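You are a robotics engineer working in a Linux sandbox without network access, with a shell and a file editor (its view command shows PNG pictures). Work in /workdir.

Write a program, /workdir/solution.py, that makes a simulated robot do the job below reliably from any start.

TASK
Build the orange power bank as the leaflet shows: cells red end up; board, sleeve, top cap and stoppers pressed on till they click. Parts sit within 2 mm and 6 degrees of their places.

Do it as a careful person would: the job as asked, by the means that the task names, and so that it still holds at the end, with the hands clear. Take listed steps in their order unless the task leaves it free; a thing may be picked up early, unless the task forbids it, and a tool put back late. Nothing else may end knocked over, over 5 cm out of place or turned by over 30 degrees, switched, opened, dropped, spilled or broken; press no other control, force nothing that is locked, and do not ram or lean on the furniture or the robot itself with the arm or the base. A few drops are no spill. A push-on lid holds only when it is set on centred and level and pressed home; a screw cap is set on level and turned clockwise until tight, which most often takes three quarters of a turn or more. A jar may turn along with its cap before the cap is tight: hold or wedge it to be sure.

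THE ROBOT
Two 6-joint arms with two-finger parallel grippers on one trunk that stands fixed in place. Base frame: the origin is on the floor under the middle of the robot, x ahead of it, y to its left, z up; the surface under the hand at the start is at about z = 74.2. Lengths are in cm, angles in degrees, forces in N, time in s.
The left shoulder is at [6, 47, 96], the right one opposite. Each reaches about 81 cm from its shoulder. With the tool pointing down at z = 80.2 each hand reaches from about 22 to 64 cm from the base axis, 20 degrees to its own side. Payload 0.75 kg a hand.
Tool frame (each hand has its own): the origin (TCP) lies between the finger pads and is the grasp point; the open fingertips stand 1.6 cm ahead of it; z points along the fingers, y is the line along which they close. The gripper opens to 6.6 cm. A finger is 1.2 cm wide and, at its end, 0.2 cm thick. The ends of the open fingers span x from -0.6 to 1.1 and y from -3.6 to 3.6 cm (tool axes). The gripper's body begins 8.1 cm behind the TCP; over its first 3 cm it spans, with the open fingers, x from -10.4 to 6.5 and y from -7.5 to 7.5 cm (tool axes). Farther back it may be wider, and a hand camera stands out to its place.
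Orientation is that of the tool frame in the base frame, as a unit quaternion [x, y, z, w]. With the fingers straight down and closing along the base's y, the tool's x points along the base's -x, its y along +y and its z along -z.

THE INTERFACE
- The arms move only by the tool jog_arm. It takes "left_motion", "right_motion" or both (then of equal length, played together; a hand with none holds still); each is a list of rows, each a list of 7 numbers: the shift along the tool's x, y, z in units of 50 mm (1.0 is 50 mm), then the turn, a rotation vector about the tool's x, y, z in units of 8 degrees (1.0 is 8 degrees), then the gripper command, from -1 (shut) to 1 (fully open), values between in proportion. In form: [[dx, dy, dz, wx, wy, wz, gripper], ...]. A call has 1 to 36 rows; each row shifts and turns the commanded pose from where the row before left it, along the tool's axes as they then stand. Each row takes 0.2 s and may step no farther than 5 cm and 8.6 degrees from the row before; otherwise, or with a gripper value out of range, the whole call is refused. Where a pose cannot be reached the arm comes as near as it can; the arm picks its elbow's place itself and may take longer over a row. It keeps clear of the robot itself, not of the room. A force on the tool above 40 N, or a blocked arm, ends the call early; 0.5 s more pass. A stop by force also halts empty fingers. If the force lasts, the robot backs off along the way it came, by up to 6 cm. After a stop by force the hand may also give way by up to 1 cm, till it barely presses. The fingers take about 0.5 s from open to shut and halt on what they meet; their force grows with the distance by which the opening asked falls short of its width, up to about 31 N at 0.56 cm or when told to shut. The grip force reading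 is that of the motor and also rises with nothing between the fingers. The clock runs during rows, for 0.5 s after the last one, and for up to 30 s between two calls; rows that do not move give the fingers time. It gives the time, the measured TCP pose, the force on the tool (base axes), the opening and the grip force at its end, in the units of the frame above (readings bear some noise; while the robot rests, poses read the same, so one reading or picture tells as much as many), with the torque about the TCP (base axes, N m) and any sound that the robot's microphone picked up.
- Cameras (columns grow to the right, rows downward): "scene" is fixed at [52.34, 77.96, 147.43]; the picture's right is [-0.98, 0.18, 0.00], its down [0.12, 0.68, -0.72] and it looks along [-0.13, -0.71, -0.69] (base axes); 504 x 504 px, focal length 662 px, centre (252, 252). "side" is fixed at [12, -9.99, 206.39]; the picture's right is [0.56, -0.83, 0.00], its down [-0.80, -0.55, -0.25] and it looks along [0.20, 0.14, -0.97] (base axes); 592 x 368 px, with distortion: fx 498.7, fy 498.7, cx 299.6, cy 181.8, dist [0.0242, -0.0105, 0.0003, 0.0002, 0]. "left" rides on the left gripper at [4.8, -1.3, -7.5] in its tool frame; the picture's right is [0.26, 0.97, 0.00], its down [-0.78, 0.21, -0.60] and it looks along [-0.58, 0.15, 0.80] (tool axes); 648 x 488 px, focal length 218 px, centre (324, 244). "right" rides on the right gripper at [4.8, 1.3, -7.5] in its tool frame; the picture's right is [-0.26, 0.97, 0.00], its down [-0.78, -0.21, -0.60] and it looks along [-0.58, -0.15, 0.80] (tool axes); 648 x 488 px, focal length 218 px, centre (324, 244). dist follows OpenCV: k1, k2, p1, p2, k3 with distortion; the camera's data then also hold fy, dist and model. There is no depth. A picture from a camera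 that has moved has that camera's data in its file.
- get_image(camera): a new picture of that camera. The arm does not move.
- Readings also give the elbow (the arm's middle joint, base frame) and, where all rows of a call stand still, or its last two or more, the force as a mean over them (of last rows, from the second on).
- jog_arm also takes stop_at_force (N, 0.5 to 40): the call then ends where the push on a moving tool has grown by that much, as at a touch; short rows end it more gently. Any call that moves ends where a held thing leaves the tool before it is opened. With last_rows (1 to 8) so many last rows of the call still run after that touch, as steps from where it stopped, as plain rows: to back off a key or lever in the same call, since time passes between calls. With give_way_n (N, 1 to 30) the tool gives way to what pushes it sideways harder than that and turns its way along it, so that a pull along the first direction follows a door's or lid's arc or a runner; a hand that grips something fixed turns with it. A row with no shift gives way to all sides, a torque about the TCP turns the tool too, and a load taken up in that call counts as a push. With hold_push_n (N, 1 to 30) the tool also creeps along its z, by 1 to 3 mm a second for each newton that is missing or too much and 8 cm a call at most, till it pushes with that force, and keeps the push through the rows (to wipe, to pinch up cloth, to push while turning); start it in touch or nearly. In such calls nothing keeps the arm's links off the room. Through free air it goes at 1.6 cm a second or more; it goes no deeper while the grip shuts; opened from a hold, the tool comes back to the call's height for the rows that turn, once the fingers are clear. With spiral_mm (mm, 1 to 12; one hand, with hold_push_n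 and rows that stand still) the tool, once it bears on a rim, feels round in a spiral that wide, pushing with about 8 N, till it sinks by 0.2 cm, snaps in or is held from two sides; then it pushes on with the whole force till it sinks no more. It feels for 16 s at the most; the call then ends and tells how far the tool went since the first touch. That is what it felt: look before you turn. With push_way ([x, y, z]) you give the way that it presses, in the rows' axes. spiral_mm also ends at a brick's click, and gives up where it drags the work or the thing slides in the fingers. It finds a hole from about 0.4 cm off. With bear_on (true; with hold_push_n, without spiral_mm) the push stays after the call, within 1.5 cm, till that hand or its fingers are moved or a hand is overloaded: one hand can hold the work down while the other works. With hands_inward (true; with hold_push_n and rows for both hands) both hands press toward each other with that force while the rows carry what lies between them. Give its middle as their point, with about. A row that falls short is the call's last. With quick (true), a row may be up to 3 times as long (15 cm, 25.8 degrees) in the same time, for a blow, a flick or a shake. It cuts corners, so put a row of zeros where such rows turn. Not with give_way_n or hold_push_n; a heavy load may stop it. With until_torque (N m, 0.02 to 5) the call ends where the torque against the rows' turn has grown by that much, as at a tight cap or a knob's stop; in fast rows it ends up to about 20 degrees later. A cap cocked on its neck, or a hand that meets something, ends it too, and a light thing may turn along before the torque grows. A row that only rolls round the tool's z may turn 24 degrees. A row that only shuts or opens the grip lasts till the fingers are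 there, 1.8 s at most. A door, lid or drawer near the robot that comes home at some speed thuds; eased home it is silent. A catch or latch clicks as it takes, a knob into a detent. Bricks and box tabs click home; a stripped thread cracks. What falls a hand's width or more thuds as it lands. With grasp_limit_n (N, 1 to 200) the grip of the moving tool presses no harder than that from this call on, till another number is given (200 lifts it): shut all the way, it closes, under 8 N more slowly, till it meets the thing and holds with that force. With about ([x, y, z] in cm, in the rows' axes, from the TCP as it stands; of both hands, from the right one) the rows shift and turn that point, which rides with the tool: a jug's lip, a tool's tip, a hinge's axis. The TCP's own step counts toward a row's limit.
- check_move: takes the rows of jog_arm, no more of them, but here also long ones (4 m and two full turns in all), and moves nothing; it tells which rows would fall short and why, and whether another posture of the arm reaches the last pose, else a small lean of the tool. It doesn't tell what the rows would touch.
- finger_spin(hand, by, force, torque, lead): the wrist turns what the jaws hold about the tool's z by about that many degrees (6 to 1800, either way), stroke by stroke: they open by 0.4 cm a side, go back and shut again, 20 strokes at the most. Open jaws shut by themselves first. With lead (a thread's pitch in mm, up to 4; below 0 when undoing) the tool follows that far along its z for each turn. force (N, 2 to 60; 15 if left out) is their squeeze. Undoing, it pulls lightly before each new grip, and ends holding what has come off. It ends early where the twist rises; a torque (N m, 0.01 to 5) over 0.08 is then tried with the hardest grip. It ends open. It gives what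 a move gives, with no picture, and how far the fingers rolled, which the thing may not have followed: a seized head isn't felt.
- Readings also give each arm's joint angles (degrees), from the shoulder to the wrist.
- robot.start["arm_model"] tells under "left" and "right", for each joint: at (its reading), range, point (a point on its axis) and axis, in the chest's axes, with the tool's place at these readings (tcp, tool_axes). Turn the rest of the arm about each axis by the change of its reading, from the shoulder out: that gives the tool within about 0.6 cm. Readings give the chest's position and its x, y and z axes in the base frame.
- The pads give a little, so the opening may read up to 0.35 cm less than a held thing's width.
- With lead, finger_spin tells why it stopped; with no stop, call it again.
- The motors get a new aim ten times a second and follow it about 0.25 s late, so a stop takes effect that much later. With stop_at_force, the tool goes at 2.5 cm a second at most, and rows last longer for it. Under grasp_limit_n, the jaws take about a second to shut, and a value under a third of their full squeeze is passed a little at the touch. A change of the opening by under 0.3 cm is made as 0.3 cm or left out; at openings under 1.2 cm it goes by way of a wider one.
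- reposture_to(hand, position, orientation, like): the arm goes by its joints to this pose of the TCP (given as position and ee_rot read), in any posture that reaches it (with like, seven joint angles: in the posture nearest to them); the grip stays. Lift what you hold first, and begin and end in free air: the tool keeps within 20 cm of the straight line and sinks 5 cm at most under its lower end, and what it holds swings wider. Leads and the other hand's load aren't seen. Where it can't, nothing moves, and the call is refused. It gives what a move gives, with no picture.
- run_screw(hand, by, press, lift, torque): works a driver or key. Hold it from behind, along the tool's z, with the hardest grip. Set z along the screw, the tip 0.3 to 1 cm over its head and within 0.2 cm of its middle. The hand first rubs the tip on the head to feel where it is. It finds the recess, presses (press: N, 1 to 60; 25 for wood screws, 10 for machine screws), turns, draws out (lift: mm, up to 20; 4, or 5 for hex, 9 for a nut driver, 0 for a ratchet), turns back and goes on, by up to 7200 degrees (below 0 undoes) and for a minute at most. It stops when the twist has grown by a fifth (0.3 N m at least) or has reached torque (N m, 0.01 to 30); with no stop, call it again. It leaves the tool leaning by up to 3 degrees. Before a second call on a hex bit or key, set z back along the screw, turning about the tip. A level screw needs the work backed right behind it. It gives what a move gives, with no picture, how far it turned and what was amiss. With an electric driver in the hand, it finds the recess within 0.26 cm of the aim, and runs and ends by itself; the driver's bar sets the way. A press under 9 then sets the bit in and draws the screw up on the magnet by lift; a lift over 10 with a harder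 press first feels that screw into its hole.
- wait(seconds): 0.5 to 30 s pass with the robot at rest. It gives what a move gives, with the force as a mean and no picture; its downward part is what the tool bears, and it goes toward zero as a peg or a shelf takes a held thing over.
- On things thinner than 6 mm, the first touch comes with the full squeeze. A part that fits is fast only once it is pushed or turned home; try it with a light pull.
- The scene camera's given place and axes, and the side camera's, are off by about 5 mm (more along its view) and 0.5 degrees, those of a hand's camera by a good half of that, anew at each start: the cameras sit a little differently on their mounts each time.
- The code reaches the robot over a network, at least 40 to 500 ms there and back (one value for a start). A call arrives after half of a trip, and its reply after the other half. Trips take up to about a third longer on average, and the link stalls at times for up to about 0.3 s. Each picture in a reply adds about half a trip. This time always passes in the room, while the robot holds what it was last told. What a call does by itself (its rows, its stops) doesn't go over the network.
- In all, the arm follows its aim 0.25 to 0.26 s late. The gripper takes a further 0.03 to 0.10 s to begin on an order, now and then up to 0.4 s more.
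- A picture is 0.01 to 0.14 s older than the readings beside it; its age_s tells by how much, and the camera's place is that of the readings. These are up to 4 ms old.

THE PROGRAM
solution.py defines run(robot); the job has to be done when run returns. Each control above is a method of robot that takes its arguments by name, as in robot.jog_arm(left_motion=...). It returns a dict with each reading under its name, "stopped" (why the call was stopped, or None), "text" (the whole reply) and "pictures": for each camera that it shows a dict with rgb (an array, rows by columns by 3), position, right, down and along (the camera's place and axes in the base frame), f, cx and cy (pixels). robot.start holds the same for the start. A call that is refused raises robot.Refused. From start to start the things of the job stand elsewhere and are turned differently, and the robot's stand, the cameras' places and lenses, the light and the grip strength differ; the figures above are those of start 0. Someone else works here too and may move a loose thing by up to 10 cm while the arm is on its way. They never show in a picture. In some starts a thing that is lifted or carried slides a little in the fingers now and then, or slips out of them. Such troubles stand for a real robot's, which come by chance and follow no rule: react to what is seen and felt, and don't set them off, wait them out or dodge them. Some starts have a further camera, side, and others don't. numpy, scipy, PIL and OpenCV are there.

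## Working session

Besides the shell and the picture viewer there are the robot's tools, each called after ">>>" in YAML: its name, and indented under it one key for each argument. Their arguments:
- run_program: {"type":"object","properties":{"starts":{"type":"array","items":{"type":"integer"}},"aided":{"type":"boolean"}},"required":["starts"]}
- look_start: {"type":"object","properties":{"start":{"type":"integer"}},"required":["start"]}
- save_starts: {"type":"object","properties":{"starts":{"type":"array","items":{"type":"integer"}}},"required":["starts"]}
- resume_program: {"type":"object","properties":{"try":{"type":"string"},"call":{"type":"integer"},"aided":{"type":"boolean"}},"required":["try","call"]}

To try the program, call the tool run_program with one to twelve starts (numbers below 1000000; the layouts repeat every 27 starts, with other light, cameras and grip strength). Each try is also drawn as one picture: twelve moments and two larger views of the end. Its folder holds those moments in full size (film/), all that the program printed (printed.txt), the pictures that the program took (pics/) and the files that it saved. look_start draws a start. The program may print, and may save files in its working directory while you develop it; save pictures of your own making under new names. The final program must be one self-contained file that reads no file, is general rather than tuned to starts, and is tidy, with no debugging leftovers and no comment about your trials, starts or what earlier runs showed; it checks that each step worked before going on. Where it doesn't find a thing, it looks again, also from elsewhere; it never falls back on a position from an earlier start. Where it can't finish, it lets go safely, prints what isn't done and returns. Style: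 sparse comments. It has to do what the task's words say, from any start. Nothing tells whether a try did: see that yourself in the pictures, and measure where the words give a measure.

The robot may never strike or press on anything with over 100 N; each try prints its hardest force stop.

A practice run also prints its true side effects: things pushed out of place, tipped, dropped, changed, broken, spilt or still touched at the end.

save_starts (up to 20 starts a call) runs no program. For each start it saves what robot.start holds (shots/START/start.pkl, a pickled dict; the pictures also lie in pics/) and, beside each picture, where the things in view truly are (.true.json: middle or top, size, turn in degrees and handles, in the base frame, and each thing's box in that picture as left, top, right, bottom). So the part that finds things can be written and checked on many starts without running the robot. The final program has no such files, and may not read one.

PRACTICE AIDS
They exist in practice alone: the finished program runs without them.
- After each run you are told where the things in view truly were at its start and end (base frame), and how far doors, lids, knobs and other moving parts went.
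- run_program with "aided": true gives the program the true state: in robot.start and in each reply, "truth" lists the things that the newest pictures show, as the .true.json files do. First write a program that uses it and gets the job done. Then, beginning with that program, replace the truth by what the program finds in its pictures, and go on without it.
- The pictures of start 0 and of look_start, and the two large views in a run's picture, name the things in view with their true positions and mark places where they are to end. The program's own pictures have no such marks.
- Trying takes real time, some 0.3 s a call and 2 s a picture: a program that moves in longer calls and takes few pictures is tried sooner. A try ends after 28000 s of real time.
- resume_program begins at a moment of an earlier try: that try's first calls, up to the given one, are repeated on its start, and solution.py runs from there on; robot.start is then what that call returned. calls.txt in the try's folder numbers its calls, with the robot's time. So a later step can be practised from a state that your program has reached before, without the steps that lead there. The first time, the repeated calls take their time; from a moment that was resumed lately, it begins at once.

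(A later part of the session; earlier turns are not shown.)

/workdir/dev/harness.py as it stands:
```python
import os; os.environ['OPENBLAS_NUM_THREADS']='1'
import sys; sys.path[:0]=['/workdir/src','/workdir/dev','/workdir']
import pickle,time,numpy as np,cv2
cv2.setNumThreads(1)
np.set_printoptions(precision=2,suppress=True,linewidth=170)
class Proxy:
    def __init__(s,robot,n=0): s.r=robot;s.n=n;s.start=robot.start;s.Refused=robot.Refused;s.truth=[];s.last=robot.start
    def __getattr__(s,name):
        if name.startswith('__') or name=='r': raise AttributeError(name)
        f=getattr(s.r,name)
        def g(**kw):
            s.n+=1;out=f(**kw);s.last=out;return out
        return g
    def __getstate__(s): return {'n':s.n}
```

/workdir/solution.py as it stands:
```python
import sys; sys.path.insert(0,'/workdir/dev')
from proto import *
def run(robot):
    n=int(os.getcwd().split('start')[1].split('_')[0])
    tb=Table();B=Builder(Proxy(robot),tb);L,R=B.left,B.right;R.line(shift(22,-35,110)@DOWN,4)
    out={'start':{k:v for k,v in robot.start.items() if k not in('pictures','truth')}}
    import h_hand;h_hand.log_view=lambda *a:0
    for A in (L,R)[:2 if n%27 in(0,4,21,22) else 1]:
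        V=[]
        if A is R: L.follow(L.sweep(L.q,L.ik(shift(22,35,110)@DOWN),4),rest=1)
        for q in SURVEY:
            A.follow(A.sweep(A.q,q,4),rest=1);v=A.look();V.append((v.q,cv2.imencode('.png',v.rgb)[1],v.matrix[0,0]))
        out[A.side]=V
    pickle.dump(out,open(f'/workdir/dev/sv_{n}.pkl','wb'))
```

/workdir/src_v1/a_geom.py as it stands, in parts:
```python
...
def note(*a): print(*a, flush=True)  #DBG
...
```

```bash
cd /workdir; cat src/e_vision.py src/f_calib.py; cat dev/vis.py
```

```text
from d_shapes import *  #DEV


# ---------------------------------------------------------------- pictures

# Convex pieces of one finger; y counts outward from its pad.
FINGER = [np.array(piece) for piece in (
    [[x, y, 1.6] for x in (0, 1.0) for y in (0, 0.25)] + [[x, y, -5.9] for x in (-2.0, 1.5) for y in (0.55, 2.4)]
    + [[2.15, 0.4, -4.0], [2.0, 2.3, -4.4]],
    [[x, y, z] for x, z in ((2.2, -4.0), (2.75, -4.6), (2.75, -5.5), (2.1, -7.0), (-1.5, -7.0), (-2.0, -5.9))
     for y in (0.55, 2.4)])]


class View:
    """A picture from a hand camera, with what is needed to place it."""

    def __init__(self, arm, picture):
        self.arm, self.q, self.rgb = arm, arm.q, picture["rgb"]
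        self.matrix = np.array([[picture["f"], 0, picture["cx"] - 0.5], [0, picture["f"], picture["cy"] - 0.5],
                                [0, 0, 1]])
        self.free = free_pixels(self.matrix, arm.mount, arm.opening, self.rgb.shape[:2])
        self.slopes = {}
        self.place()

    def place(self):
        self.tool = self.arm.true_pose(self.q)
        self.pose = self.tool @ self.arm.mount

    def moved_to(self, tool):
        view = copy.copy(self)
        view.tool, view.pose = tool, tool @ self.arm.mount
        return view

    def project(self, points):
        return project(self.matrix, self.pose, points)

    def shows(self, pixels):
        return lookup(self.free, pixels) > 0

    def slope(self, blur):
        """How the colours change across two pixels, along the columns and along the rows."""
        if blur not in self.slopes:
            image = cv2.GaussianBlur(self.rgb.astype(np.float32) / 255, (0, 0), blur)
            level = 2 * np.sqrt(cv2.GaussianBlur(image.mean(2), (0, 0), 4) + 0.01)[..., None] / max(blur, 1)
            self.slopes[blur] = [cv2.Sobel(image, -1, k, 1 - k, ksize=1) / level for k in (1, 0)]
        return self.slopes[blur]

    def without(self, solids):
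        """Which pixels show neither the fingers nor any of the solids."""
        free = np.ones_like(self.free)
        for solid in solids:
            points = solid.corners
            points = points[(points - pos(self.pose)) @ self.pose[:3, 2] > 2]
            if len(points):
                cv2.fillConvexPoly(free, cv2.convexHull(self.project(points).round().astype(np.int32)), 0)
        return self.free & cv2.erode(free, np.ones((3, 3)))

    def laid_on(self, plane, scale, size, image, free=None):
        """The image on the xy plane of a pose, where it is seen, and the map back to its pixels."""
        H = (self.matrix @ (inv(self.pose) @ plane)[:3])[:, [0, 1, 3]] * [scale, scale, 1]
        flat, seen = (cv2.warpPerspective(layer, H, size, flags=cv2.INTER_LINEAR | cv2.WARP_INVERSE_MAP)
                      for layer in (image, self.free if free is None else free))
        depth = H[2, 0] * np.arange(size[0]) + H[2, 1] * np.arange(size[1])[:, None] + H[2, 2]
        return flat, (seen > 0) & (depth > 1), H


def project(matrix, camera, points):
    p = (points - pos(camera)) @ camera[:3, :3] @ matrix.T
    return p[..., :2] / np.maximum(p[..., 2:], 1e-3)


def lookup(image, pixels):
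    """The image's values at the pixels; zero outside it."""
    flat = np.clip(np.nan_to_num(pixels), -9, 9999).reshape(-1, 2).astype(np.float32)
    padded = np.resize(flat, (len(flat) // 512 + 1, 512, 2))
    values = cv2.remap(image, padded, None, cv2.INTER_LINEAR).reshape(-1, *image.shape[2:])
    return values[:len(flat)].reshape(pixels.shape[:-1] + image.shape[2:])


def free_pixels(matrix, mount, opening, size):
    free = np.ones(size, np.uint8)
    for piece, side in itertools.product(FINGER, (1, -1)):
        corners = project(matrix, mount, (piece + [0, opening / 2, 0]) * [1, side, 1])
        cv2.fillConvexPoly(free, cv2.convexHull(np.clip(corners, -9999, 9999).astype(np.int32)), 0)
    return cv2.erode(free, np.ones((7, 7)), borderValue=0)


def hidden(points, eye, solids):
    """Which of the points lie behind one of the solids."""
    result = np.zeros(len(points), bool)
    for solid in solids:
        outside = points @ solid.planes[:, :3].T + solid.planes[:, 3] + 0.06
        rate = (eye - points) @ solid.planes[:, :3].T
        t = -outside / np.where(np.abs(rate) < 1e-9, 1e-9, rate)
        result |= np.where(rate < 0, t, 0).max(1) < np.where(rate >= 0, t, 1).min(1)
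    return result


def facing(shape, eye):
    """The cue of each edge sample as seen from a point of the part's frame, and which side is inside."""
    towards = eye[..., None, :] - shape.samples[:, 0]
    grazing = 0.03 * norm(towards) * (np.abs(shape.samples[:, 1, 2]) < 0.05)
    left, right = (np.sum(towards * shape.samples[:, k], -1) > grazing for k in (2, 3))
    return shape.cues[np.arange(len(shape.cues)), left.astype(int) + right], np.where(left, 1.0, -1.0)


def edges_in_sight(shape, pose, view, others=()):
    eye = pos(inv(pose) @ view.pose)
    cue, inside = facing(shape, eye)
    points = shape.samples[:, 0]
    index = np.flatnonzero((cue != NONE) & view.shows(view.project(apply(pose, points))))
    index = index[~hidden(points[index], eye, shape.solids)]
    sight = np.linspace(pos(view.pose), apply(pose, shape.middle)[0], 16)
    near = [solid for solid in others
            if norm(sight - pos(solid.pose)).min() < norm(solid.half) + norm(shape.size) / 2 + 1]
    index = index[~hidden(apply(pose, points[index]), pos(view.pose), near)]
    return points[index], shape.samples[index, 1] * inside[index, None], cue[index], index


def response(change, cue):
    return np.where(cue == ANY, norm(change), np.einsum("...k,...k->...", change, CUES[cue]))


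def measure_edges(view, points, along, cue, reach):
    """Looks across each edge for where it truly lies: its inward normal, its offset and how plain it is."""
    pixels = view.project(points)
    tangent = unit(view.project(points + 0.1 * along) - pixels)
    normal = np.stack([tangent[:, 1], -tangent[:, 0]], -1)
    step = 0.5 if reach < 4 else 1.0
    offsets = span(reach + 1 + step, step)
    line = pixels[:, None] + offsets[:, None] * normal[:, None]
    profile = lookup(view.rgb, line + np.arange(-1.5, 2)[:, None, None, None] * tangent[:, None]).mean(0) / 255
    profile = gaussian_filter1d(profile, 0.6 / step, axis=1)
    k = int(round(1 / step))
    level = 2 * np.sqrt(gaussian_filter1d(profile.mean(2), 4 / step, axis=1) + 0.01)[:, k:-k]
    r = response(profile[:, 2 * k:] - profile[:, :-2 * k], cue[:, None]) / level * view.shows(line[:, k:-k])
    offsets = offsets[k + 1:-k - 1]
    before, here, after = r[:, :-2], r[:, 1:-1], r[:, 2:]
    merit = np.where((here >= before) & (here > after) & (here > 0.025),
                     np.sqrt(np.abs(here)) * np.exp(-0.7 * (offsets / reach) ** 2), 0)
    best = np.arange(len(r)), merit.argmax(1)
    bend = np.minimum(before[best] - 2 * here[best] + after[best], -1e-6)
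    offset = offsets[best[1]] + step * np.clip((before[best] - after[best]) / (2 * bend), -0.5, 0.5)
    return normal, offset, np.where(merit[best] > 0, np.minimum(here[best] / 0.09, 1), 0)


def edge_terms(view, pose, sight, centre, slack):
    """Normal equations for a small move of a part about a centre, and how many edge samples agree."""
    points, along, cue, _ = sight
    if len(points) < 6:
        return np.zeros((6, 6)), np.zeros(6), 0, 0
    points = apply(pose, points)
    local = (points - pos(view.pose)) @ view.pose[:3, :3]
    zoom = view.matrix[0, 0] / np.maximum(local[:, 2], 1)
    reach = np.clip(slack * np.median(zoom), 2, 24)
    along = along @ pose[:3, :3].T
    normal, offset, plain = measure_edges(view, points, along, cue, reach)
    share = np.minimum(norm(view.project(points + along) - view.project(points)) / 2.5, 1)
    slope = np.c_[normal, -np.sum(normal * local[:, :2], 1) / local[:, 2]] * zoom[:, None] @ view.pose[:3, :3].T
    J = np.c_[slope, np.cross(points - centre, slope)]
    scale = 0.6 * reach if slack else 0.7
    weight = share * plain / (1 + (offset / scale) ** 2) ** 2 / scale ** 2
    agree = np.sum(share * np.minimum(2 * plain, 1) * np.exp(-0.5 * (offset / 0.9) ** 2))
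    return J.T @ (weight[:, None] * J), J.T @ (weight * offset), agree, share.sum()


Fit = collections.namedtuple("Fit", "pose support count spread")


def merit(result):
    return (result.support - 0.3) * result.count


def fit(shape, guess, views, spread, others=(), slack=0.4, axes=np.eye(3)):
    """Fits a part's edges to pictures. Spread is how far, along and about the axes, it may be from the guess."""
    pose, middle, axes = guess, shift(*shape.middle), np.kron(np.eye(2), axes)
    prior = axes @ np.diag(1 / np.asarray(spread, float) ** 2) @ axes.T
    for k, share in enumerate([1, 1, 0.7, 0.5, 0.3, 0.2, 0, 0, 0]):
        if k % 3 == 0:
            sights = [edges_in_sight(shape, pose, view, others) for view in views]
        centre = pos(pose @ middle)
        terms = [edge_terms(view, pose, sight, centre, share * slack) for view, sight in zip(views, sights)]
        H, g, agree, count = (sum(term[i] for term in terms) for i in range(4))
        pose = nudged(pose, centre, np.linalg.solve(H + prior, g + prior @ gap(pose @ middle, guess @ middle)))
    return Fit(pose, agree / max(count, 1), count, np.sqrt(np.diag(np.linalg.inv(H + prior))))


def likeness(view, pose, sight, shifts, step):
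    """How well the edges in sight match the picture, for each shift of the part."""
    points, along, cue, _ = sight
    if len(points) < 6:
        return np.zeros(len(shifts))
    points = apply(pose, points)
    run = view.project(points + along @ pose[:3, :3].T) - view.project(points)
    zoom = view.matrix[0, 0] / max((points.mean(0) - pos(view.pose)) @ view.pose[:3, 2], 1)
    pixels = view.project(points + shifts[:, None])
    across, down = (lookup(slope, pixels) for slope in view.slope(min(max(round(0.4 * step * zoom), 0.7), 4)))
    x, y = unit(run).T[..., None].astype(np.float32)
    r = np.maximum(response(across * y - down * x, cue) - 0.5 * norm(across * x + down * y), 0)
    return (r / (r + 0.05) * view.shows(pixels) - 0.3) @ np.minimum(norm(run) / 2.5, 1)


def locate(shape, guesses, shifts, step, views, spread, others=(), axes=np.eye(3), tries=3):
    """Tries every guess at every shift, a step apart, and fits the likeliest ones closely."""
    scores = np.array([sum(likeness(view, guess, edges_in_sight(shape, guess, view, others), shifts, step)
                           for view in views) for guess in guesses])
    starts = [shift(*shifts[scores[k].argmax()]) @ guesses[k] for k in np.argsort(-scores.max(1))[:tries]]
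    return max((fit(shape, start, views, spread, others, 1.2 * step, axes) for start in starts), key=merit)
COUNT = [0]  #DBG
def log_view(hand, view):  #DBG
    import pickle; COUNT[0] += 1  #DBG
    pickle.dump(dict(q=view.q, png=cv2.imencode(".png", view.rgb)[1], opening=hand.opening, f=view.matrix[0, 0], errors=hand.errors, side=hand.side, held=hand.held and hand.table.parts.index(hand.held), parts=[(p.shape.name, p.pose) for p in hand.table.parts]), open("view%03d.pkl" % COUNT[0], "wb"))  #DBG
def show(view, shape, result, others, tag, before):  #DBG
    import vis; d = gap(before @ shift(*shape.middle), result.pose @ shift(*shape.middle))  #DBG
    note("  %s %s #%d" % (tag, shape.name, COUNT[0]), d[:3], np.round(d[3:] / DEG, 1), "%.2f" % result.support, int(result.count))  #DBG
    cv2.imwrite("dbg_%03d_%s.jpg" % (COUNT[0], tag), vis.draw(view, [(shape, result.pose)], others, 500))  #DBG
from e_vision import *  #DEV


# ---------------------------------------------------------------- calibration

def features(view):
    """Keypoints of the picture laid out on the table: pixels, places, descriptors and sizes."""
    side, scale = 800, (pos(view.pose)[2] - MAT_Z) / 240
    corner = pos(view.pose)[:2] + view.pose[:2, 2] * scale * 200 - side / 2 * scale
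    grey = cv2.cvtColor(view.rgb, cv2.COLOR_RGB2GRAY)
    flat, seen, H = view.laid_on(shift(*corner, MAT_Z + 0.8), scale, (side, side), grey)
    sift = cv2.SIFT_create(1200, contrastThreshold=0.012, enable_precise_upscale=True)
    points = {(round(k.pt[0], 1), round(k.pt[1], 1)): cv2.KeyPoint(*k.pt, k.size, 0, k.response, k.octave)
              for k in sift.detect(flat, cv2.erode(seen.astype(np.uint8), np.ones((7, 7)))) if k.size < 20}
    points, marks = sift.compute(flat, list(points.values()))
    if len(points) < 10:
        return None
    at = np.array([k.pt for k in points])
    pixels = np.c_[at, np.ones(len(at))] @ H.T
    return (pixels[:, :2] / pixels[:, 2:], corner + at * scale, np.sqrt(marks / marks.sum(1, keepdims=True)),
            np.log([k.size * scale for k in points]))


def matches(a, b, matrix):
    likeness = a[2] @ b[2].T
    likeness[(cdist(a[1], b[1]) > 9) | (np.abs(a[3][:, None] - b[3]) > 0.4)] = 0
    i, j = np.arange(len(likeness)), likeness.argmax(1)
    best, mutual = likeness[i, j], likeness.argmax(0)[j] == i
    likeness[i, j] = 0
    good = mutual & (best > 0.88) & (1 - best < 0.64 * (1 - likeness.max(1)))
    i, j = i[good], j[good]
    if len(i) < 10:
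        return []
    _, inliers = cv2.findEssentialMat(a[0][i], b[0][j], matrix, cv2.RANSAC, 0.99, 1.0, 200)
    if inliers is None or np.count_nonzero(inliers) < 10:
        return []
    return [(m, n) for m, n, good in zip(i, j, inliers.ravel()) if good]


def tracks(views):
    """Points seen in three pictures or more: each sighting's picture, point and pixel, and rough places."""
    found = [features(view) for view in views]
    pairs = [(a, b) for a, b in itertools.combinations(range(len(views)), 2) if found[a] and found[b]]
    track_of = {}
    for a, b in sorted(pairs, key=lambda p: norm(pos(views[p[0]].pose) - pos(views[p[1]].pose))):
        for i, j in matches(found[a], found[b], views[a].matrix):
            one, other = track_of.setdefault((a, i), {a: i}), track_of.setdefault((b, j), {b: j})
            if not one.keys() & other.keys():
                one.update(other)
                track_of.update(dict.fromkeys(other.items(), one))
    chains = list({id(t): t for t in track_of.values() if len(t) >= 3}.values())
    if len(chains) < 40:
        raise Failed("too little is seen to calibrate the arm")
    view, point, pixel = map(np.array, zip(*[(a, n, found[a][0][i]) for n, t in enumerate(chains) for a, i in t.items()]))
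    places = np.array([[*np.mean([found[a][1][i] for a, i in t.items()], 0), MAT_Z + 0.8] for t in chains])
    return view, point, pixel, places


def cameras(arm, errors, readings):
    """Gives the arm these errors. Returns its camera's poses, and how they move with each error."""
    poses = []
    for step in np.eye(len(errors) + 1, len(errors)) * 1e-5:
        arm.set_errors(errors + step)
        poses.append(arm.true_pose(readings) @ arm.mount)
    return poses[-1], np.moveaxis(gap(poses[-1], np.array(poses[:-1])), 0, -1) / 1e-5


def calibrate(arm, views, known=()):
    """Finds the arm's errors from its pictures of the table, so that they also agree with known pictures."""
    view, point, pixel, places = tracks([*views, *known])
    lenses = np.array([v.matrix for v in [*views, *known]])[view]
    readings, errors = np.array([v.q for v in views]), arm.errors

    def per_point(values):
        total = np.zeros((len(places),) + values.shape[1:])
        np.add.at(total, point, values)
        return total

    for k in range(20):
        poses, moves = cameras(arm, errors, readings)
        poses = np.array([*poses, *(v.pose for v in known)])
        moves = np.pad(moves, [(0, len(known)), (0, 0), (0, 0)])
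        ray, R = places[point] - pos(poses)[view], poses[view, :3, :3]
        local = np.einsum("nji,nj->ni", R, ray)
        depth = np.maximum(local[:, 2:], 1)
        miss = lenses[:, 0, :1] * local[:, :2] / depth + lenses[:, :2, 2] - pixel
        lens = np.concatenate([np.tile(np.eye(2), (len(miss), 1, 1)), -(local[:, :2] / depth)[..., None]], 2)
        by_place = lenses[:, :1, :1] / depth[..., None] * lens @ R.transpose(0, 2, 1)
        by_error = np.concatenate([-by_place, np.cross(by_place, ray[:, None])], 2) @ moves[view]
        scale = max(0.4, 20 * 0.7 ** k)
        weight = (0.25 / (scale ** 2 + norm(miss) ** 2))[:, None, None]
        weighted = (weight * by_place).transpose(0, 2, 1)
        solver = np.linalg.inv(per_point(weighted @ by_place) + 1e-3 * np.eye(3))
        link, pull = per_point(weighted @ by_error), per_point(weighted @ miss[..., None])
        H = (np.einsum("nij,nik->jk", weight * by_error, by_error, optimize=True)
             - np.einsum("nij,nik->jk", link, solver @ link, optimize=True) + np.diag(ERROR_SPREAD ** -2))
        g = (np.einsum("nij,ni->j", weight * by_error, miss) - np.einsum("nij,nik->j", solver @ link, pull)
             + errors / ERROR_SPREAD ** 2)
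        step = -np.linalg.solve(H, g)
        errors = errors + step
        places -= np.clip((solver @ (pull + link @ step[:, None]))[..., 0], -3, 3)
    arm.set_errors(errors)
    arm.cal_info = (np.percentile(norm(miss), [50, 75]), len(places), H)  #DBG
    for v in views:
        v.place()
    if np.median(norm(miss)) > 1.0:
        raise Failed("the pictures do not agree with the arm's readings")


def level(arm, parts):
    """Lifts and tips the arm's frame, and the parts with it, till they stand on the mat."""
    drops = [gap(part.middle, resting(part.shape, part.pose, MAT_Z) @ shift(*part.shape.middle))[2] for part in parts]
    x, y, z = np.array([pos(part.middle) - arm.shoulder for part in parts]).T
    rise, spread = np.c_[np.ones(len(z)), y, -x], ERROR_SPREAD[STAND]
    change = least_squares(lambda u: np.r_[(rise @ (u * spread) - drops) / 0.08, u], np.zeros(3), loss="soft_l1").x
    before, errors = arm.stand, arm.errors.copy()
    errors[STAND] += change * spread
    arm.set_errors(errors)
    for part in parts:
        part.pose = arm.stand @ inv(before) @ part.pose


def recalibrate(arm, views, parts):
    """Refines the arm's errors and the parts' poses together, by the parts' edges and the mat under them."""
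    level(arm, parts)
    readings, errors = np.array([view.q for view in views]), arm.errors
    for k, slack in enumerate([0.3, 0.2, 0.1, 0, 0, 0]):
        _, moves = cameras(arm, errors, readings)
        for view in views:
            view.place()
        if k % 3 == 0:
            sights = [[edges_in_sight(part.shape, part.pose, view, solids_of(parts, part)) for view in views]
                      for part in parts]
        H, g, links = np.diag(ERROR_SPREAD ** -2), -errors / ERROR_SPREAD ** 2, []
        for part, sight in zip(parts, sights):
            rest = gap(part.middle, resting(part.shape, part.pose, MAT_Z) @ shift(*part.shape.middle))
            firm = np.array([0, 0, 1 / 0.01, 1 / 0.003, 1 / 0.003, 0]) ** 2
            own = np.diag(4 + firm / (1 + norm(rest * [0, 0, 1, 4, 4, 0] / (0.05 + slack)) ** 4) ** 2)
            pull, link = own @ rest, 0
            for view, move, seen in zip(views, moves, sight):
                A, b, _, _ = edge_terms(view, part.pose, seen, pos(part.middle), slack)
                # The readings' own scatter bounds what one picture can tell.
                damping = np.linalg.inv(np.eye(6) + A * READING_SCATTER ** 2)
                A, b = damping @ A, damping @ b
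                D = -np.vstack([move[:3] + np.cross(move[3:].T, pos(part.middle) - pos(view.pose)).T, move[3:]])
                own, pull, link = own + A, pull + b, link + A @ D
                H, g = H + D.T @ A @ D, g + D.T @ b
            solver = np.linalg.inv(own)
            H, g = H - link.T @ solver @ link, g - link.T @ solver @ pull
            links.append((solver @ pull, solver @ link))
        step = np.linalg.solve(H, g)
        errors = errors + step
        for part, (move, link) in zip(parts, links):
            part.pose = nudged(part.pose, pos(part.middle), move - link @ step)
    arm.set_errors(errors)
    arm.cal_H = H  #DBG
    for view in views:
        view.place()


READING_SCATTER = np.array([0.03, 0.03, 0.03, 0.002, 0.002, 0.002])
import os; os.environ['OPENBLAS_NUM_THREADS']='1'
import sys; sys.path[:0]=['/workdir/src','/workdir/dev','/workdir']
from e_vision import *
from mont import *
import pickle,time
np.set_printoptions(precision=2,suppress=True,linewidth=170)
def oldviews(run,cal):
    import meas
    L,C=meas.views(run,cal);K=Kinematics(pickle.load(open(f'runs/{cal}/start.pkl','rb')),'left');K.set_errors(pickle.load(open(f'runs/{cal}/kba.pkl','rb'))[0][:18])
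    V=[]
    for l,c in zip(L,C):
        K.q=K.readings_for(c@inv(K.mount));K.opening=l['read']['left_opening'];V.append(View(K,l['pic']))
    return V,L
def draw(view,items,others=(),size=600,centre=None,r=None,gam=.7,text=''):
    im=(255*(view.rgb[...,::-1]/255.)**gam).astype(np.uint8)
    if r is None:
        sh,T=items[0];px=view.project(apply(T,sh.samples[:,0]));centre=(px.max(0)+px.min(0))/2;r=min(np.ptp(px,axis=0).max()*.62+4,330)
    s=size/(2*r);M=np.array([[s,0,size/2-centre[0]*s],[0,s,size/2-centre[1]*s]])
    o=cv2.warpAffine(im,M,(size,size),flags=cv2.INTER_CUBIC)
    for sh,T in items:
        P,A,cue,_=edges_in_sight(sh,T,view,others)
        if len(P)<1: continue
        P=apply(T,P);n,off,pl=measure_edges(view,P,A@T[:3,:3].T,cue,2)
        for p,e,w in zip(view.project(P),off,pl):
            c=M@[*p,1];cv2.circle(o,(int(c[0]*8),int(c[1]*8)),12,(0,255,0) if w>0 and abs(e)<.7 else (0,255,255) if w>0 else (0,0,255),-1,cv2.LINE_AA,3)
    cv2.putText(o,text,(3,16),0,.55,(255,0,255),2)
    return o
def tr_pose(t,shape):
    yaw=t['yaw']*DEG;R=turn(2,yaw)@turn(0,t['tilt']*DEG)
    return make_pose(t['centre'],R[:3,:3])@shift(*-shape.middle)
NAMES={'cell carrier':CARRIER,'lithium cell':CELL,'contact frame':FRAME,'charger board':BOARD,'case sleeve':SLEEVE,'top cap':CAP,'dust stopper':STOPPER}
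```

View /workdir/start0/pics/000_scene.png

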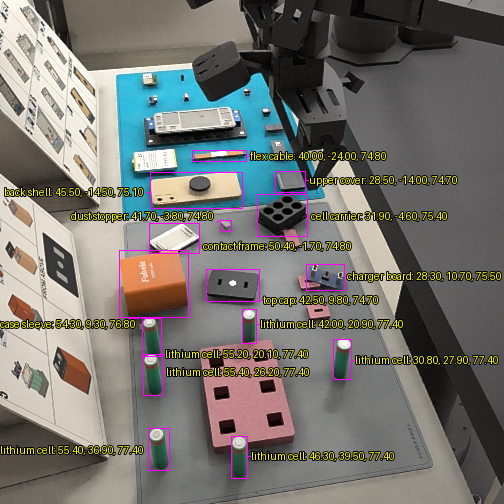

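```bash
cd /workdir; cat > build.py <<'EOF'
import re,glob,sys
dbg='dbg' in sys.argv
out=[]
for f in sorted(glob.glob('src/[a-j]_*.py')):
    for l in open(f).read().splitlines():
        if l.endswith('#DEV'): continue
        if l.endswith('#DBG') and not dbg: continue
        out.append(l)
s='\n'.join(out)+'\n'
s=re.sub(r'\n{4,}','\n\n\n',s)
if dbg:
    s="import sys; sys.path.insert(0,'/workdir/dev')\nfrom harness import *\n"+s+'''
_run=run
def run(robot):
    global PX
    PX=Proxy(robot); t0=time.process_time()
    try: _run(PX)
    finally: print('END calls',PX.n,'t',PX.last.get('t'),'cpu %.0f'%(time.process_time()-t0))
def checkpoint(builder, done): note('#### done',done,'call',PX.n,'t',PX.last.get('t'))
'''
open('solution.py','w').write(s)
print(len(s.splitlines()),'lines')
EOF
python build.py dbg; ls runs | tail -5; sed -n 1,60p dev/t4.py; cat mont.py
```

```text
2028 lines
023_start36
023_start40
023_start42
023_start48
023_start49
from vis import *
from harness import *
from g_plan import *
def truth_parts(layout):
    P=[Part(NAMES[t['name']],tr_pose(t,NAMES[t['name']])) for t in pickle.load(open('/workdir/dev/truth.pkl','rb'))[layout%27] if t['name'] in NAMES]
    return P
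def aided_parts(L,V,layout):
    P=truth_parts(layout);T0=[p.middle for p in P]
    big=[p for p in P if p.shape in(CARRIER,SLEEVE,CAP)]
    d=[]
    for p in big:
        T=p.pose
        for sl in(1.2,.5): T=fit(p.shape,T,V,[1,1,1,.03,.03,.05],slack=sl).pose
        d.append(gap(p.middle,T@shift(*p.shape.middle))[:3])
    d=np.median(d,0)
    for p in P: p.pose=shift(*d)@p.pose
    for p in P:
        for sl in(.6,.3): p.pose=fit(p.shape,p.pose,V,[.5,.5,.2,.1,.1,.1],solids_of(P,p),sl).pose
    recalibrate(L,V,P)
    return P,T0
if __name__=='__main__':
    L,R,V,_,n=pickle.load(open(f'runs/{sys.argv[1]}/survey.pkl','rb'));L.set_errors(np.r_[L.errors,0][:19]);U=np.r_[[DEG]*12,1,1,1,[DEG]*3,1]
    np.set_printoptions(precision=2)
    print(L.errors/U);t=time.time()
    P,T0=aided_parts(L,V,int(sys.argv[1].split('start')[1]));print(L.errors/U,time.time()-t);t=time.time()
    recalibrate(L,V,P);print(L.errors/U,time.time()-t);print(np.sqrt(np.diag(np.linalg.inv(L.cal_H)))/U)
    for p,T in zip(P,T0):
        f=fit(p.shape,p.pose,V,[.5,.5,.5,.1,.1,.1],solids_of(P,p));g=gap(T,f.pose@shift(*p.shape.middle));print(p.shape.name,g[:3],g[3:]/DEG,'%.2f'%f.support,f.count)
import sys, cv2, numpy as np
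def mont(files,out,cols=3,scale=1.0,crop=None):
    ims=[]
    for f in files:
        im=cv2.imread(f) if isinstance(f,str) else f
        if im is None: continue
        if crop: im=im[crop[1]:crop[3],crop[0]:crop[2]]
        im=cv2.resize(im,None,fx=scale,fy=scale,interpolation=cv2.INTER_CUBIC if scale>1 else cv2.INTER_AREA)
        if isinstance(f,str): cv2.putText(im,'/'.join(f.split('/')[-3:]).replace('/pics',''),(3,12),0,0.4,(0,255,255),1)
        ims.append(im)
    h=max(i.shape[0] for i in ims); w=max(i.shape[1] for i in ims)
    rows=(len(ims)+cols-1)//cols
    M=np.zeros((rows*h,cols*w,3),np.uint8)
    for k,i in enumerate(ims):
        M[(k//cols)*h:(k//cols)*h+i.shape[0],(k%cols)*w:(k%cols)*w+i.shape[1]]=i
    cv2.imwrite(out,M)
def crops(items,out,cols=3,size=600):
    ims=[]
    for f,cx,cy,r in items:
        im=cv2.imread(f) if isinstance(f,str) else f
        M=np.array([[size/(2*r),0,size/2-(cx)*size/(2*r)],[0,size/(2*r),size/2-(cy)*size/(2*r)]])
        ims.append(cv2.warpAffine(im,M,(size,size),flags=cv2.INTER_CUBIC))
    mont(ims,out,cols)
def plot(series,w=600,h=300,title='',pts=True):
    im=np.full((h,w,3),255,np.uint8)
    X=np.concatenate([np.asarray(s[0],float) for s in series]);Y=np.concatenate([np.asarray(s[1],float) for s in series])
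    x0,x1,y0,y1=X.min(),X.max()+1e-9,Y.min(),Y.max()+1e-9
    f=lambda x,y:(int(45+(x-x0)/(x1-x0)*(w-55)),int(h-20-(y-y0)/(y1-y0)*(h-40)))
    for t in np.linspace(0,1,5):
        y=y0+t*(y1-y0);cv2.line(im,f(x0,y),f(x1,y),(225,225,225));cv2.putText(im,'%.2f'%y,(0,f(x0,y)[1]+4),0,.38,(0,0,0))
        x=x0+t*(x1-x0);cv2.putText(im,'%.2f'%x,(f(x,y0)[0]-25,h-4),0,.38,(0,0,0))
    cols=[(200,0,0),(0,0,220),(0,150,0),(0,140,255),(150,0,150),(120,120,0)]
    for k,(x,y) in enumerate(series):
        P=[f(a,b) for a,b in zip(x,y)]
        cv2.polylines(im,[np.array(P)],False,cols[k%6],1,cv2.LINE_AA)
        if pts:
            for p in P: cv2.circle(im,p,2,cols[k%6],-1)
    cv2.putText(im,title,(60,12),0,.45,(0,0,0))
    return im
```

>>> run_program:
  starts: [14]
  aided: true

```text
start 14: the program ran to its end; ended at 2355 s after 1417 calls; force stops 1, the hardest at 40 N; side effects: none; picture: runs/024_start14/film.png
truly, at the start (base frame, cm): cell carrier middle [42.8, 19.0, 75.4], turned -141.0 degrees; lithium cell middle [53.8, 30.0, 77.4], turned 82.0 degrees; lithium cell middle [54.1, 35.4, 77.4], turned 140.0 degrees; lithium cell middle [56.7, 12.2, 77.4], turned 180.0 degrees; lithium cell middle [31.9, 32.3, 77.4], turned 50.0 degrees; lithium cell middle [31.2, 37.4, 77.4], turned 164.0 degrees; lithium cell middle [36.1, 27.9, 77.4], turned -104.0 degrees; contact frame middle [53.5, 19.2, 74.8], turned 39.0 degrees; charger board middle [31.3, 16.0, 75.7], turned 41.0 degrees; case sleeve middle [44.1, 7.7, 76.8], turned -84.0 degrees; top cap middle [53.5, 45.5, 74.7], turned 95.0 degrees; dust stopper middle [26.1, 33.3, 74.8], turned 60.0 degrees; dust stopper middle [28.8, 5.8, 74.8], turned -98.0 degrees; upper cover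 middle [28.5, -9.0, 74.7], turned -90.0 degrees; back shell middle [45.5, -9.5, 75.1], turned -90.0 degrees; lower cover middle [28.5, -19.0, 74.7], turned -90.0 degrees
truly, at the end (base frame, cm): cell carrier middle [44.8, 18.5, 76.7], turned -123.0 degrees; lithium cell middle [48.0, 18.9, 75.3], turned -127.0 degrees; lithium cell middle [45.7, 15.4, 75.3], turned 65.0 degrees; lithium cell middle [47.5, 14.1, 77.0], turned -123.0 degrees; lithium cell middle [55.1, 30.3, 75.1], turned 62.0 degrees; lithium cell middle [54.3, 36.7, 77.4], turned -63.0 degrees; lithium cell middle [47.2, 16.9, 75.3], turned -126.0 degrees; contact frame middle [61.8, 24.8, 75.0], turned 4.0 degrees; charger board middle [31.3, 16.0, 75.7], turned 41.0 degrees; case sleeve middle [44.1, 7.7, 76.8], turned -84.0 degrees; top cap middle [53.5, 45.5, 74.7], turned 95.0 degrees; dust stopper middle [26.1, 33.3, 74.8], turned 60.0 degrees; dust stopper middle [28.8, 5.8, 74.8], turned -98.0 degrees; speaker box middle [28.5, -32.0, 75.2], turned -90.0 degrees; camera window middle [28.0, -26.0, 75.1], turned -90.0 degrees; lower cover middle [28.5, -19.0, 74.7], turned -90.0 degrees
restage cell left 12.5 [33.27 30.76 75.12] -> [53.3  36.95 74.2 ] [0. 0. 1.] lean 36 skew 0
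   TEXT stops so far: 1, the hardest at 40 N
  see cell #239 [ 0.05 -0.06  0.03] [ 0.1 -0.   0. ] 0.75 107
   TEXT stops so far: 1, the hardest at 40 N
   TEXT stops so far: 1, the hardest at 40 N
   TEXT stops so far: 1, the hardest at 40 N
   TEXT stops so far: 1, the hardest at 40 N
  grip [ 0.06 -0.05  0.01] [-0.39 -0.3   0.16] 1.7 33.2
   TEXT stops so far: 1, the hardest at 40 N
  held cell #240 [-0.01 -0.04  0.11] [-2.1 -0.5  0.2] 0.88 72
   TEXT stops so far: 1, the hardest at 40 N
  held cell #241 [ 0.02 -0.01 -0.  ] [ 0.1  0.1 -0. ] 0.89 73
   TEXT stops so far: 1, the hardest at 40 N
   TEXT stops so far: 1, the hardest at 40 N
   TEXT stops so far: 1, the hardest at 40 N
   TEXT stops so far: 1, the hardest at 40 N
   TEXT stops so far: 1, the hardest at 40 N
   TEXT stops so far: 1, the hardest at 40 N
   TEXT stops so far: 1, the hardest at 40 N
  see cell #242 [ 0.01  0.   -0.  ] [-0.3  0.1  0. ] 0.79 106
== cell 6 4.3 [53.29 37.06 74.2 ] lean 6 1.8 0.0
   TEXT stops so far: 1, the hardest at 40 N
  see cell #243 [0.08 0.12 0.01] [ 0.2 -0.1 -0. ] 0.81 93
   TEXT stops so far: 1, the hardest at 40 N
   TEXT stops so far: 1, the hardest at 40 N
   TEXT stops so far: 1, the hardest at 40 N
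   TEXT stops so far: 1, the hardest at 40 N
   TEXT stops so far: 1, the hardest at 40 N
   TEXT stops so far: 1, the hardest at 40 N
  grip [ 0.22 -0.13  0.22] [ 0.1   0.5  -0.41] 1.7 32.6
   TEXT stops so far: 1, the hardest at 40 N
  held cell #244 [-0.07  0.05 -0.01] [ 0.9 -0.3 -0.1] 0.87 77
   TEXT stops so far: 1, the hardest at 40 N
  held cell #245 [-0.05 -0.03  0.02] [-0.5  0.6 -0.1] 0.85 68
  stack stack #245 [ 0.83  0.34 -0.  ] [  0.    0.  -10.5] 0.05 395
!!  cell 6 the stack is not where it was
Stopped: the stack is not where it was. Not done: cell 6, contact frame, board, sleeve, top cap, stopper 1, stopper 2.
   TEXT stops so far: 1, the hardest at 40 N
  held cell #246 [ 0.06  0.   -0.03] [ 0.1 -0.7 -0.1] 0.84 78
   TEXT stops so far: 1, the hardest at 40 N
   TEXT stops so far: 1, the hardest at 40 N
   TEXT stops so far: 1, the hardest at 40 N
   TEXT stops so far: 1, the hardest at 40 N
   TEXT stops so far: 1, the hardest at 40 N
   TEXT stops so far: 1, the hardest at 40 N
   TEXT stops so far: 1, the hardest at 40 N
  see cell #247 [0.03 0.01 0.01] [-0.  0. -0.] 0.79 90
   TEXT stops so far: 1, the hardest at 40 N
END calls 1417 t 2354.7 cpu 525
```

```bash
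cd /workdir; grep -v "stops so far" runs/024_start14/printed.txt | cut -c1-170 | head -120
```

```text
     hint sleeve [43.42  7.83 77.31] [0.   1.   0.01] 0.95 365
     hint cell [56.01 12.35 77.98] [ 0.02 -0.    1.  ] 0.78 484
     hint cell [30.41 37.53 77.64] [ 0.01 -0.    1.  ] 0.81 447
     hint cell [53.26 35.64 77.96] [ 0.01 -0.    1.  ] 0.79 465
     hint cell [31.11 32.46 77.65] [ 0.01 -0.01  1.  ] 0.77 472
     hint cell [35.34 28.09 77.72] [ 0.01 -0.    1.  ] 0.73 451
     hint cell [52.99 30.19 77.97] [ 0.01 -0.    1.  ] 0.78 416
     hint carrier [53.03 45.73 75.11] [-0.04  0.04  1.  ] 0.30 692
     hint carrier [42.07 19.12 75.84] [ 0.01 -0.01  1.  ] 0.88 811
     hint cap [52.71 45.72 75.26] [-0. -0.  1.] 0.94 378
     there? sleeve [47.55  8.31 76.8 ] 0.93 367
     there? cell [30.18 37.56 74.2 ] 0.81 446
     there? cell [53.08 35.69 74.2 ] 0.79 467
     there? cell [52.81 30.24 74.2 ] 0.78 419
     there? cell [55.78 12.34 74.19] 0.79 482
     there? cell [30.89 32.49 74.2 ] 0.78 460
     there? cell [35.11 28.1  74.19] 0.73 451
     there? carrier [41.85 19.13 74.2 ] 0.87 811
     there? cap [52.49 45.82 74.2 ] 0.95 378
     hint frame [52.62 19.37 74.79] [ 0.   -0.01  1.  ] 0.75 1000
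     hint board [30.32 16.06 75.69] [0. 0. 1.] 0.84 464
     hint stopper [27.88  5.85 74.69] [ 0.04 -0.    1.  ] 0.80 172
     hint stopper [25.1  33.38 74.8 ] [-0.02 -0.02  1.  ] 0.80 164
#### done 1 call 29 t None
== cell 1 0.8 [35.11 28.1  74.19] lean 0 1.8 0.0
  see cell #15 [0.02 0.01 0.01] [ 0. -0. -0.] 0.75 86
  grip [-0.01 -0.03  0.05] [-0.16  0.11  0.56] 1.7 33.2
  held cell #16 [-0.04  0.05  0.01] [ 0.7 -0.4 -0. ] 0.86 62
  held cell #17 [-0.   -0.01  0.  ] [-0.2 -0.  -0.1] 0.89 62
  stack stack #17 [-0.04  0.02  0.01] [ 0.  0. -0.] 0.87 194
  above [0.03 0.06 0.02]
  enter [ 0.02 -0.01 -0.07] [-6.4  5.3 -0.4]
  lower [ 0.05  0.   -0.02] [2.  0.1 8.1] None
  held cell #18 [-0.1   0.05  0.06] [ 0.7  1.5 -0. ] 0.84 47
  seen [-0.14  0.06  0.05  1.18  1.71  0.26]
  stack stack #19 [ 0.09 -0.02  0.  ] [-0.  -0.  -0.3] 0.85 156
  placed cell #19 [-0.11  0.    0.37] [-0.  -0.  -0.6] 0.75 70
   push 6 [ 2.2 -1.5 17.8] [-0.01 -0.03 -0.03] 0
  pushed 0.09165546754094578 [-5.6  3.9 -0.5] 0
  stack stack #20 [ 0.01 -0.02  0.  ] [-0. -0. -0.] 0.83 157
  placed cell #20 [-0.11  0.01  0.38] [-0.1 -0.   0.1] 0.77 71
   push 6 [ 3.6 -2.3 16.5] [ 0.03 -0.01 -0.02] 0
   push 12 [ 2.9 -1.9 21.2] [-0.02 -0.   -0.06] 0
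   push 18 [ 1.9 -1.1 27.1] [-0.08  0.02 -0.09] 0
  pushed 0.08392971174420438 [-1.   1.6  1.5] 0
  stack stack #21 [-0.   -0.01  0.  ] [-0. -0.  0.] 0.83 155
  placed cell #21 [-0.11  0.01  0.38] [-0.1  0.   0.2] 0.79 72
== cell 1 0.8 [41.11 19.95 75.06] lean 0 1.8 0.0
  see cell #22 [0.   0.01 0.01] [0.1 0.1 0. ] 0.79 72
  grip [ 0.01  0.03 -0.03] [-0.04  0.32 -0.02] 1.7 33.2
  held cell #23 [-0.05  0.01 -0.14] [ 0.2 -0.3 -0. ] 0.87 59
   TEXT stopped in row 5 (left hand): the held thing left the tool; the commanded pose is now the measured one
!!  cell 1 the arm was stopped on its way
     there? sleeve [47.55  8.31 76.8 ] 0.00 0
     there? cell [30.18 37.56 74.2 ] 0.76 107
     there? cell [53.08 35.69 74.2 ] 0.76 188
     there? cell [52.81 30.24 74.2 ] 0.71 78
     there? cell [55.78 12.34 74.19] 0.64 253
     there? cell [30.89 32.49 74.2 ] 0.75 173
     there? cell [41.77 19.6  79.94] 0.06 400
     there? cap [52.49 45.82 74.2 ] 0.85 214
     there? frame [52.63 19.37 74.19] 0.70 686
     there? board [30.32 16.07 74.89] 0.66 265
     there? stopper [25.11 33.37 74.2 ] 0.00 0
     there? stopper [27.88  5.87 74.09] 0.77 18
     there? stack [41.91 19.1  74.2 ] 0.70 724
     hint cell [41.2  20.04 77.61] [-0.01 -0.02 -1.  ] 0.26 118
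     hint cell [39.8  18.79 77.36] [-0. -0. -1.] 0.11 113
     hint cell [43.36 19.74 77.35] [-0.   -0.02 -1.  ] 0.11 113
== cell 1 0.8 [52.81 30.24 74.2 ] lean 0 1.8 0.0
  see cell #29 [-0.01 -0.02  0.01] [-0.  0. -0.] 0.73 86
  grip [ 0.01 -0.01  0.04] [-0.29  0.35 -0.12] 1.7 32.8
  held cell #30 [-0.02  0.04 -0.04] [ 0.6 -0.5 -0. ] 0.82 62
  held cell #31 [-0.01 -0.05 -0.01] [-0.8  0.4 -0.1] 0.86 61
  stack stack #31 [ 0.05 -0.15  0.01] [0.  0.  0.2] 0.77 194
  above [ 0.04 -0.09  0.06]
  enter [ 0.4  -0.4   0.54] [-4.9  2.3 10.4]
  held cell #32 [ 0.38 -0.3   0.08] [-6.3 -7.8 -0.1] 0.76 52
  stack stack #32 [-0.13  0.2   0.01] [-0.   0.   0.2] 0.79 194
  above [-0.05 -0.07  0.02]
  enter [ 0.29 -0.28  0.51] [-3.5  0.4  9.9]
  held cell #33 [ 0.29 -0.21 -0.04] [-4.  -5.4 -0.1] 0.80 44
  stack stack #33 [-0.24  0.65  0.  ] [ 0.  -0.   5.8] 0.77 194
  above [-0.03  0.07  0.01]
  enter [ 0.34 -0.21  0.45] [-4.8  3.8  9.1]
  held cell #34 [ 0.15 -0.09  0.1 ] [-2.  -3.8 -0. ] 0.85 36
  stack stack #34 [-0.4   0.52  0.  ] [-0.   0.   2.8] 0.70 193
  above [-0.01  0.02 -0.06]
  enter [ 0.21 -0.14  0.5 ] [-7.6  6.2  7.9]
  held cell #35 [ 0.05 -0.03 -0.  ] [-0.7 -1.8  0. ] 0.91 32
  stack stack #35 [-0.58  0.51  0.  ] [0.  0.  2.7] 0.81 171
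  above [-0.    0.03 -0.07]
  enter [ 0.19 -0.1   0.51] [-7.8  5.1  9.3]
!!  cell 1 the cell does not go in
  held cell #36 [ 0.07 -0.03  0.01] [-0.5 -1.2 -0. ] 0.92 30
     there? sleeve [47.55  8.31 76.8 ] 0.95 87
     there? cell [30.18 37.56 74.2 ] 0.83 111
     there? cell [53.08 35.69 74.2 ] 0.74 172
     there? cell [55.78 12.34 74.19] 0.68 149
     there? cell [30.89 32.49 74.2 ] 0.81 107
     there? cap [52.49 45.82 74.2 ] 0.90 182
     there? frame [52.63 19.37 74.19] 0.77 456
     there? board [30.32 16.07 74.89] 0.78 345
     there? stopper [25.11 33.37 74.2 ] 0.00 0
     there? stopper [27.88  5.87 74.09] 0.87 64
     there? stack [40.62 20.83 74.2 ] 0.27 643
     hint stack [39.96 21.31 77.75] [-0. -0.  1.] 0.75 664
     hint stack [20.36  7.84 78.47] [-0.   -0.02  1.  ] 0.20 85
     hint stack [16.08 31.65 78.13] [-0.   -0.01  1.  ] 0.29 130
     hint stack [20.15 29.42 77.87] [ 0.03 -0.    1.  ] 0.28 245
     hint cell [41.25 22.13 77.35] [ 0.    0.01 -1.  ] 0.13 91
     hint cell [38.84 21.96 78.16] [ 0.07 -0.03  1.  ] 0.64 151
  held cell #41 [-0.01 -0.08 -0.02] [-1.5  0.5 -0. ] 0.88 30
  see cell #42 [-0.08 -0.53  0.02] [0. 0. 0.] 0.79 66
== cell 1 0.8 [39.06 21.87 74.92] lean 6 1.8 0.0
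  see cell #43 [ 0.34 -0.06  0.  ] [-0.2  0.1 -0. ] 0.73 67
  grip [ 0.02 -0.01 -0.02] [-0.04  0.18  0.09] 1.7 33.2
  held cell #44 [-0.29  0.15 -0.12] [2.3 3.9 0. ] 0.85 62
  held cell #45 [ 0.01 -0.01 -0.03] [-0.1  0.   0. ] 0.87 62
  stack stack #45 [-0.1   0.06  0.01] [-0.   0.  -0.3] 0.83 184
```

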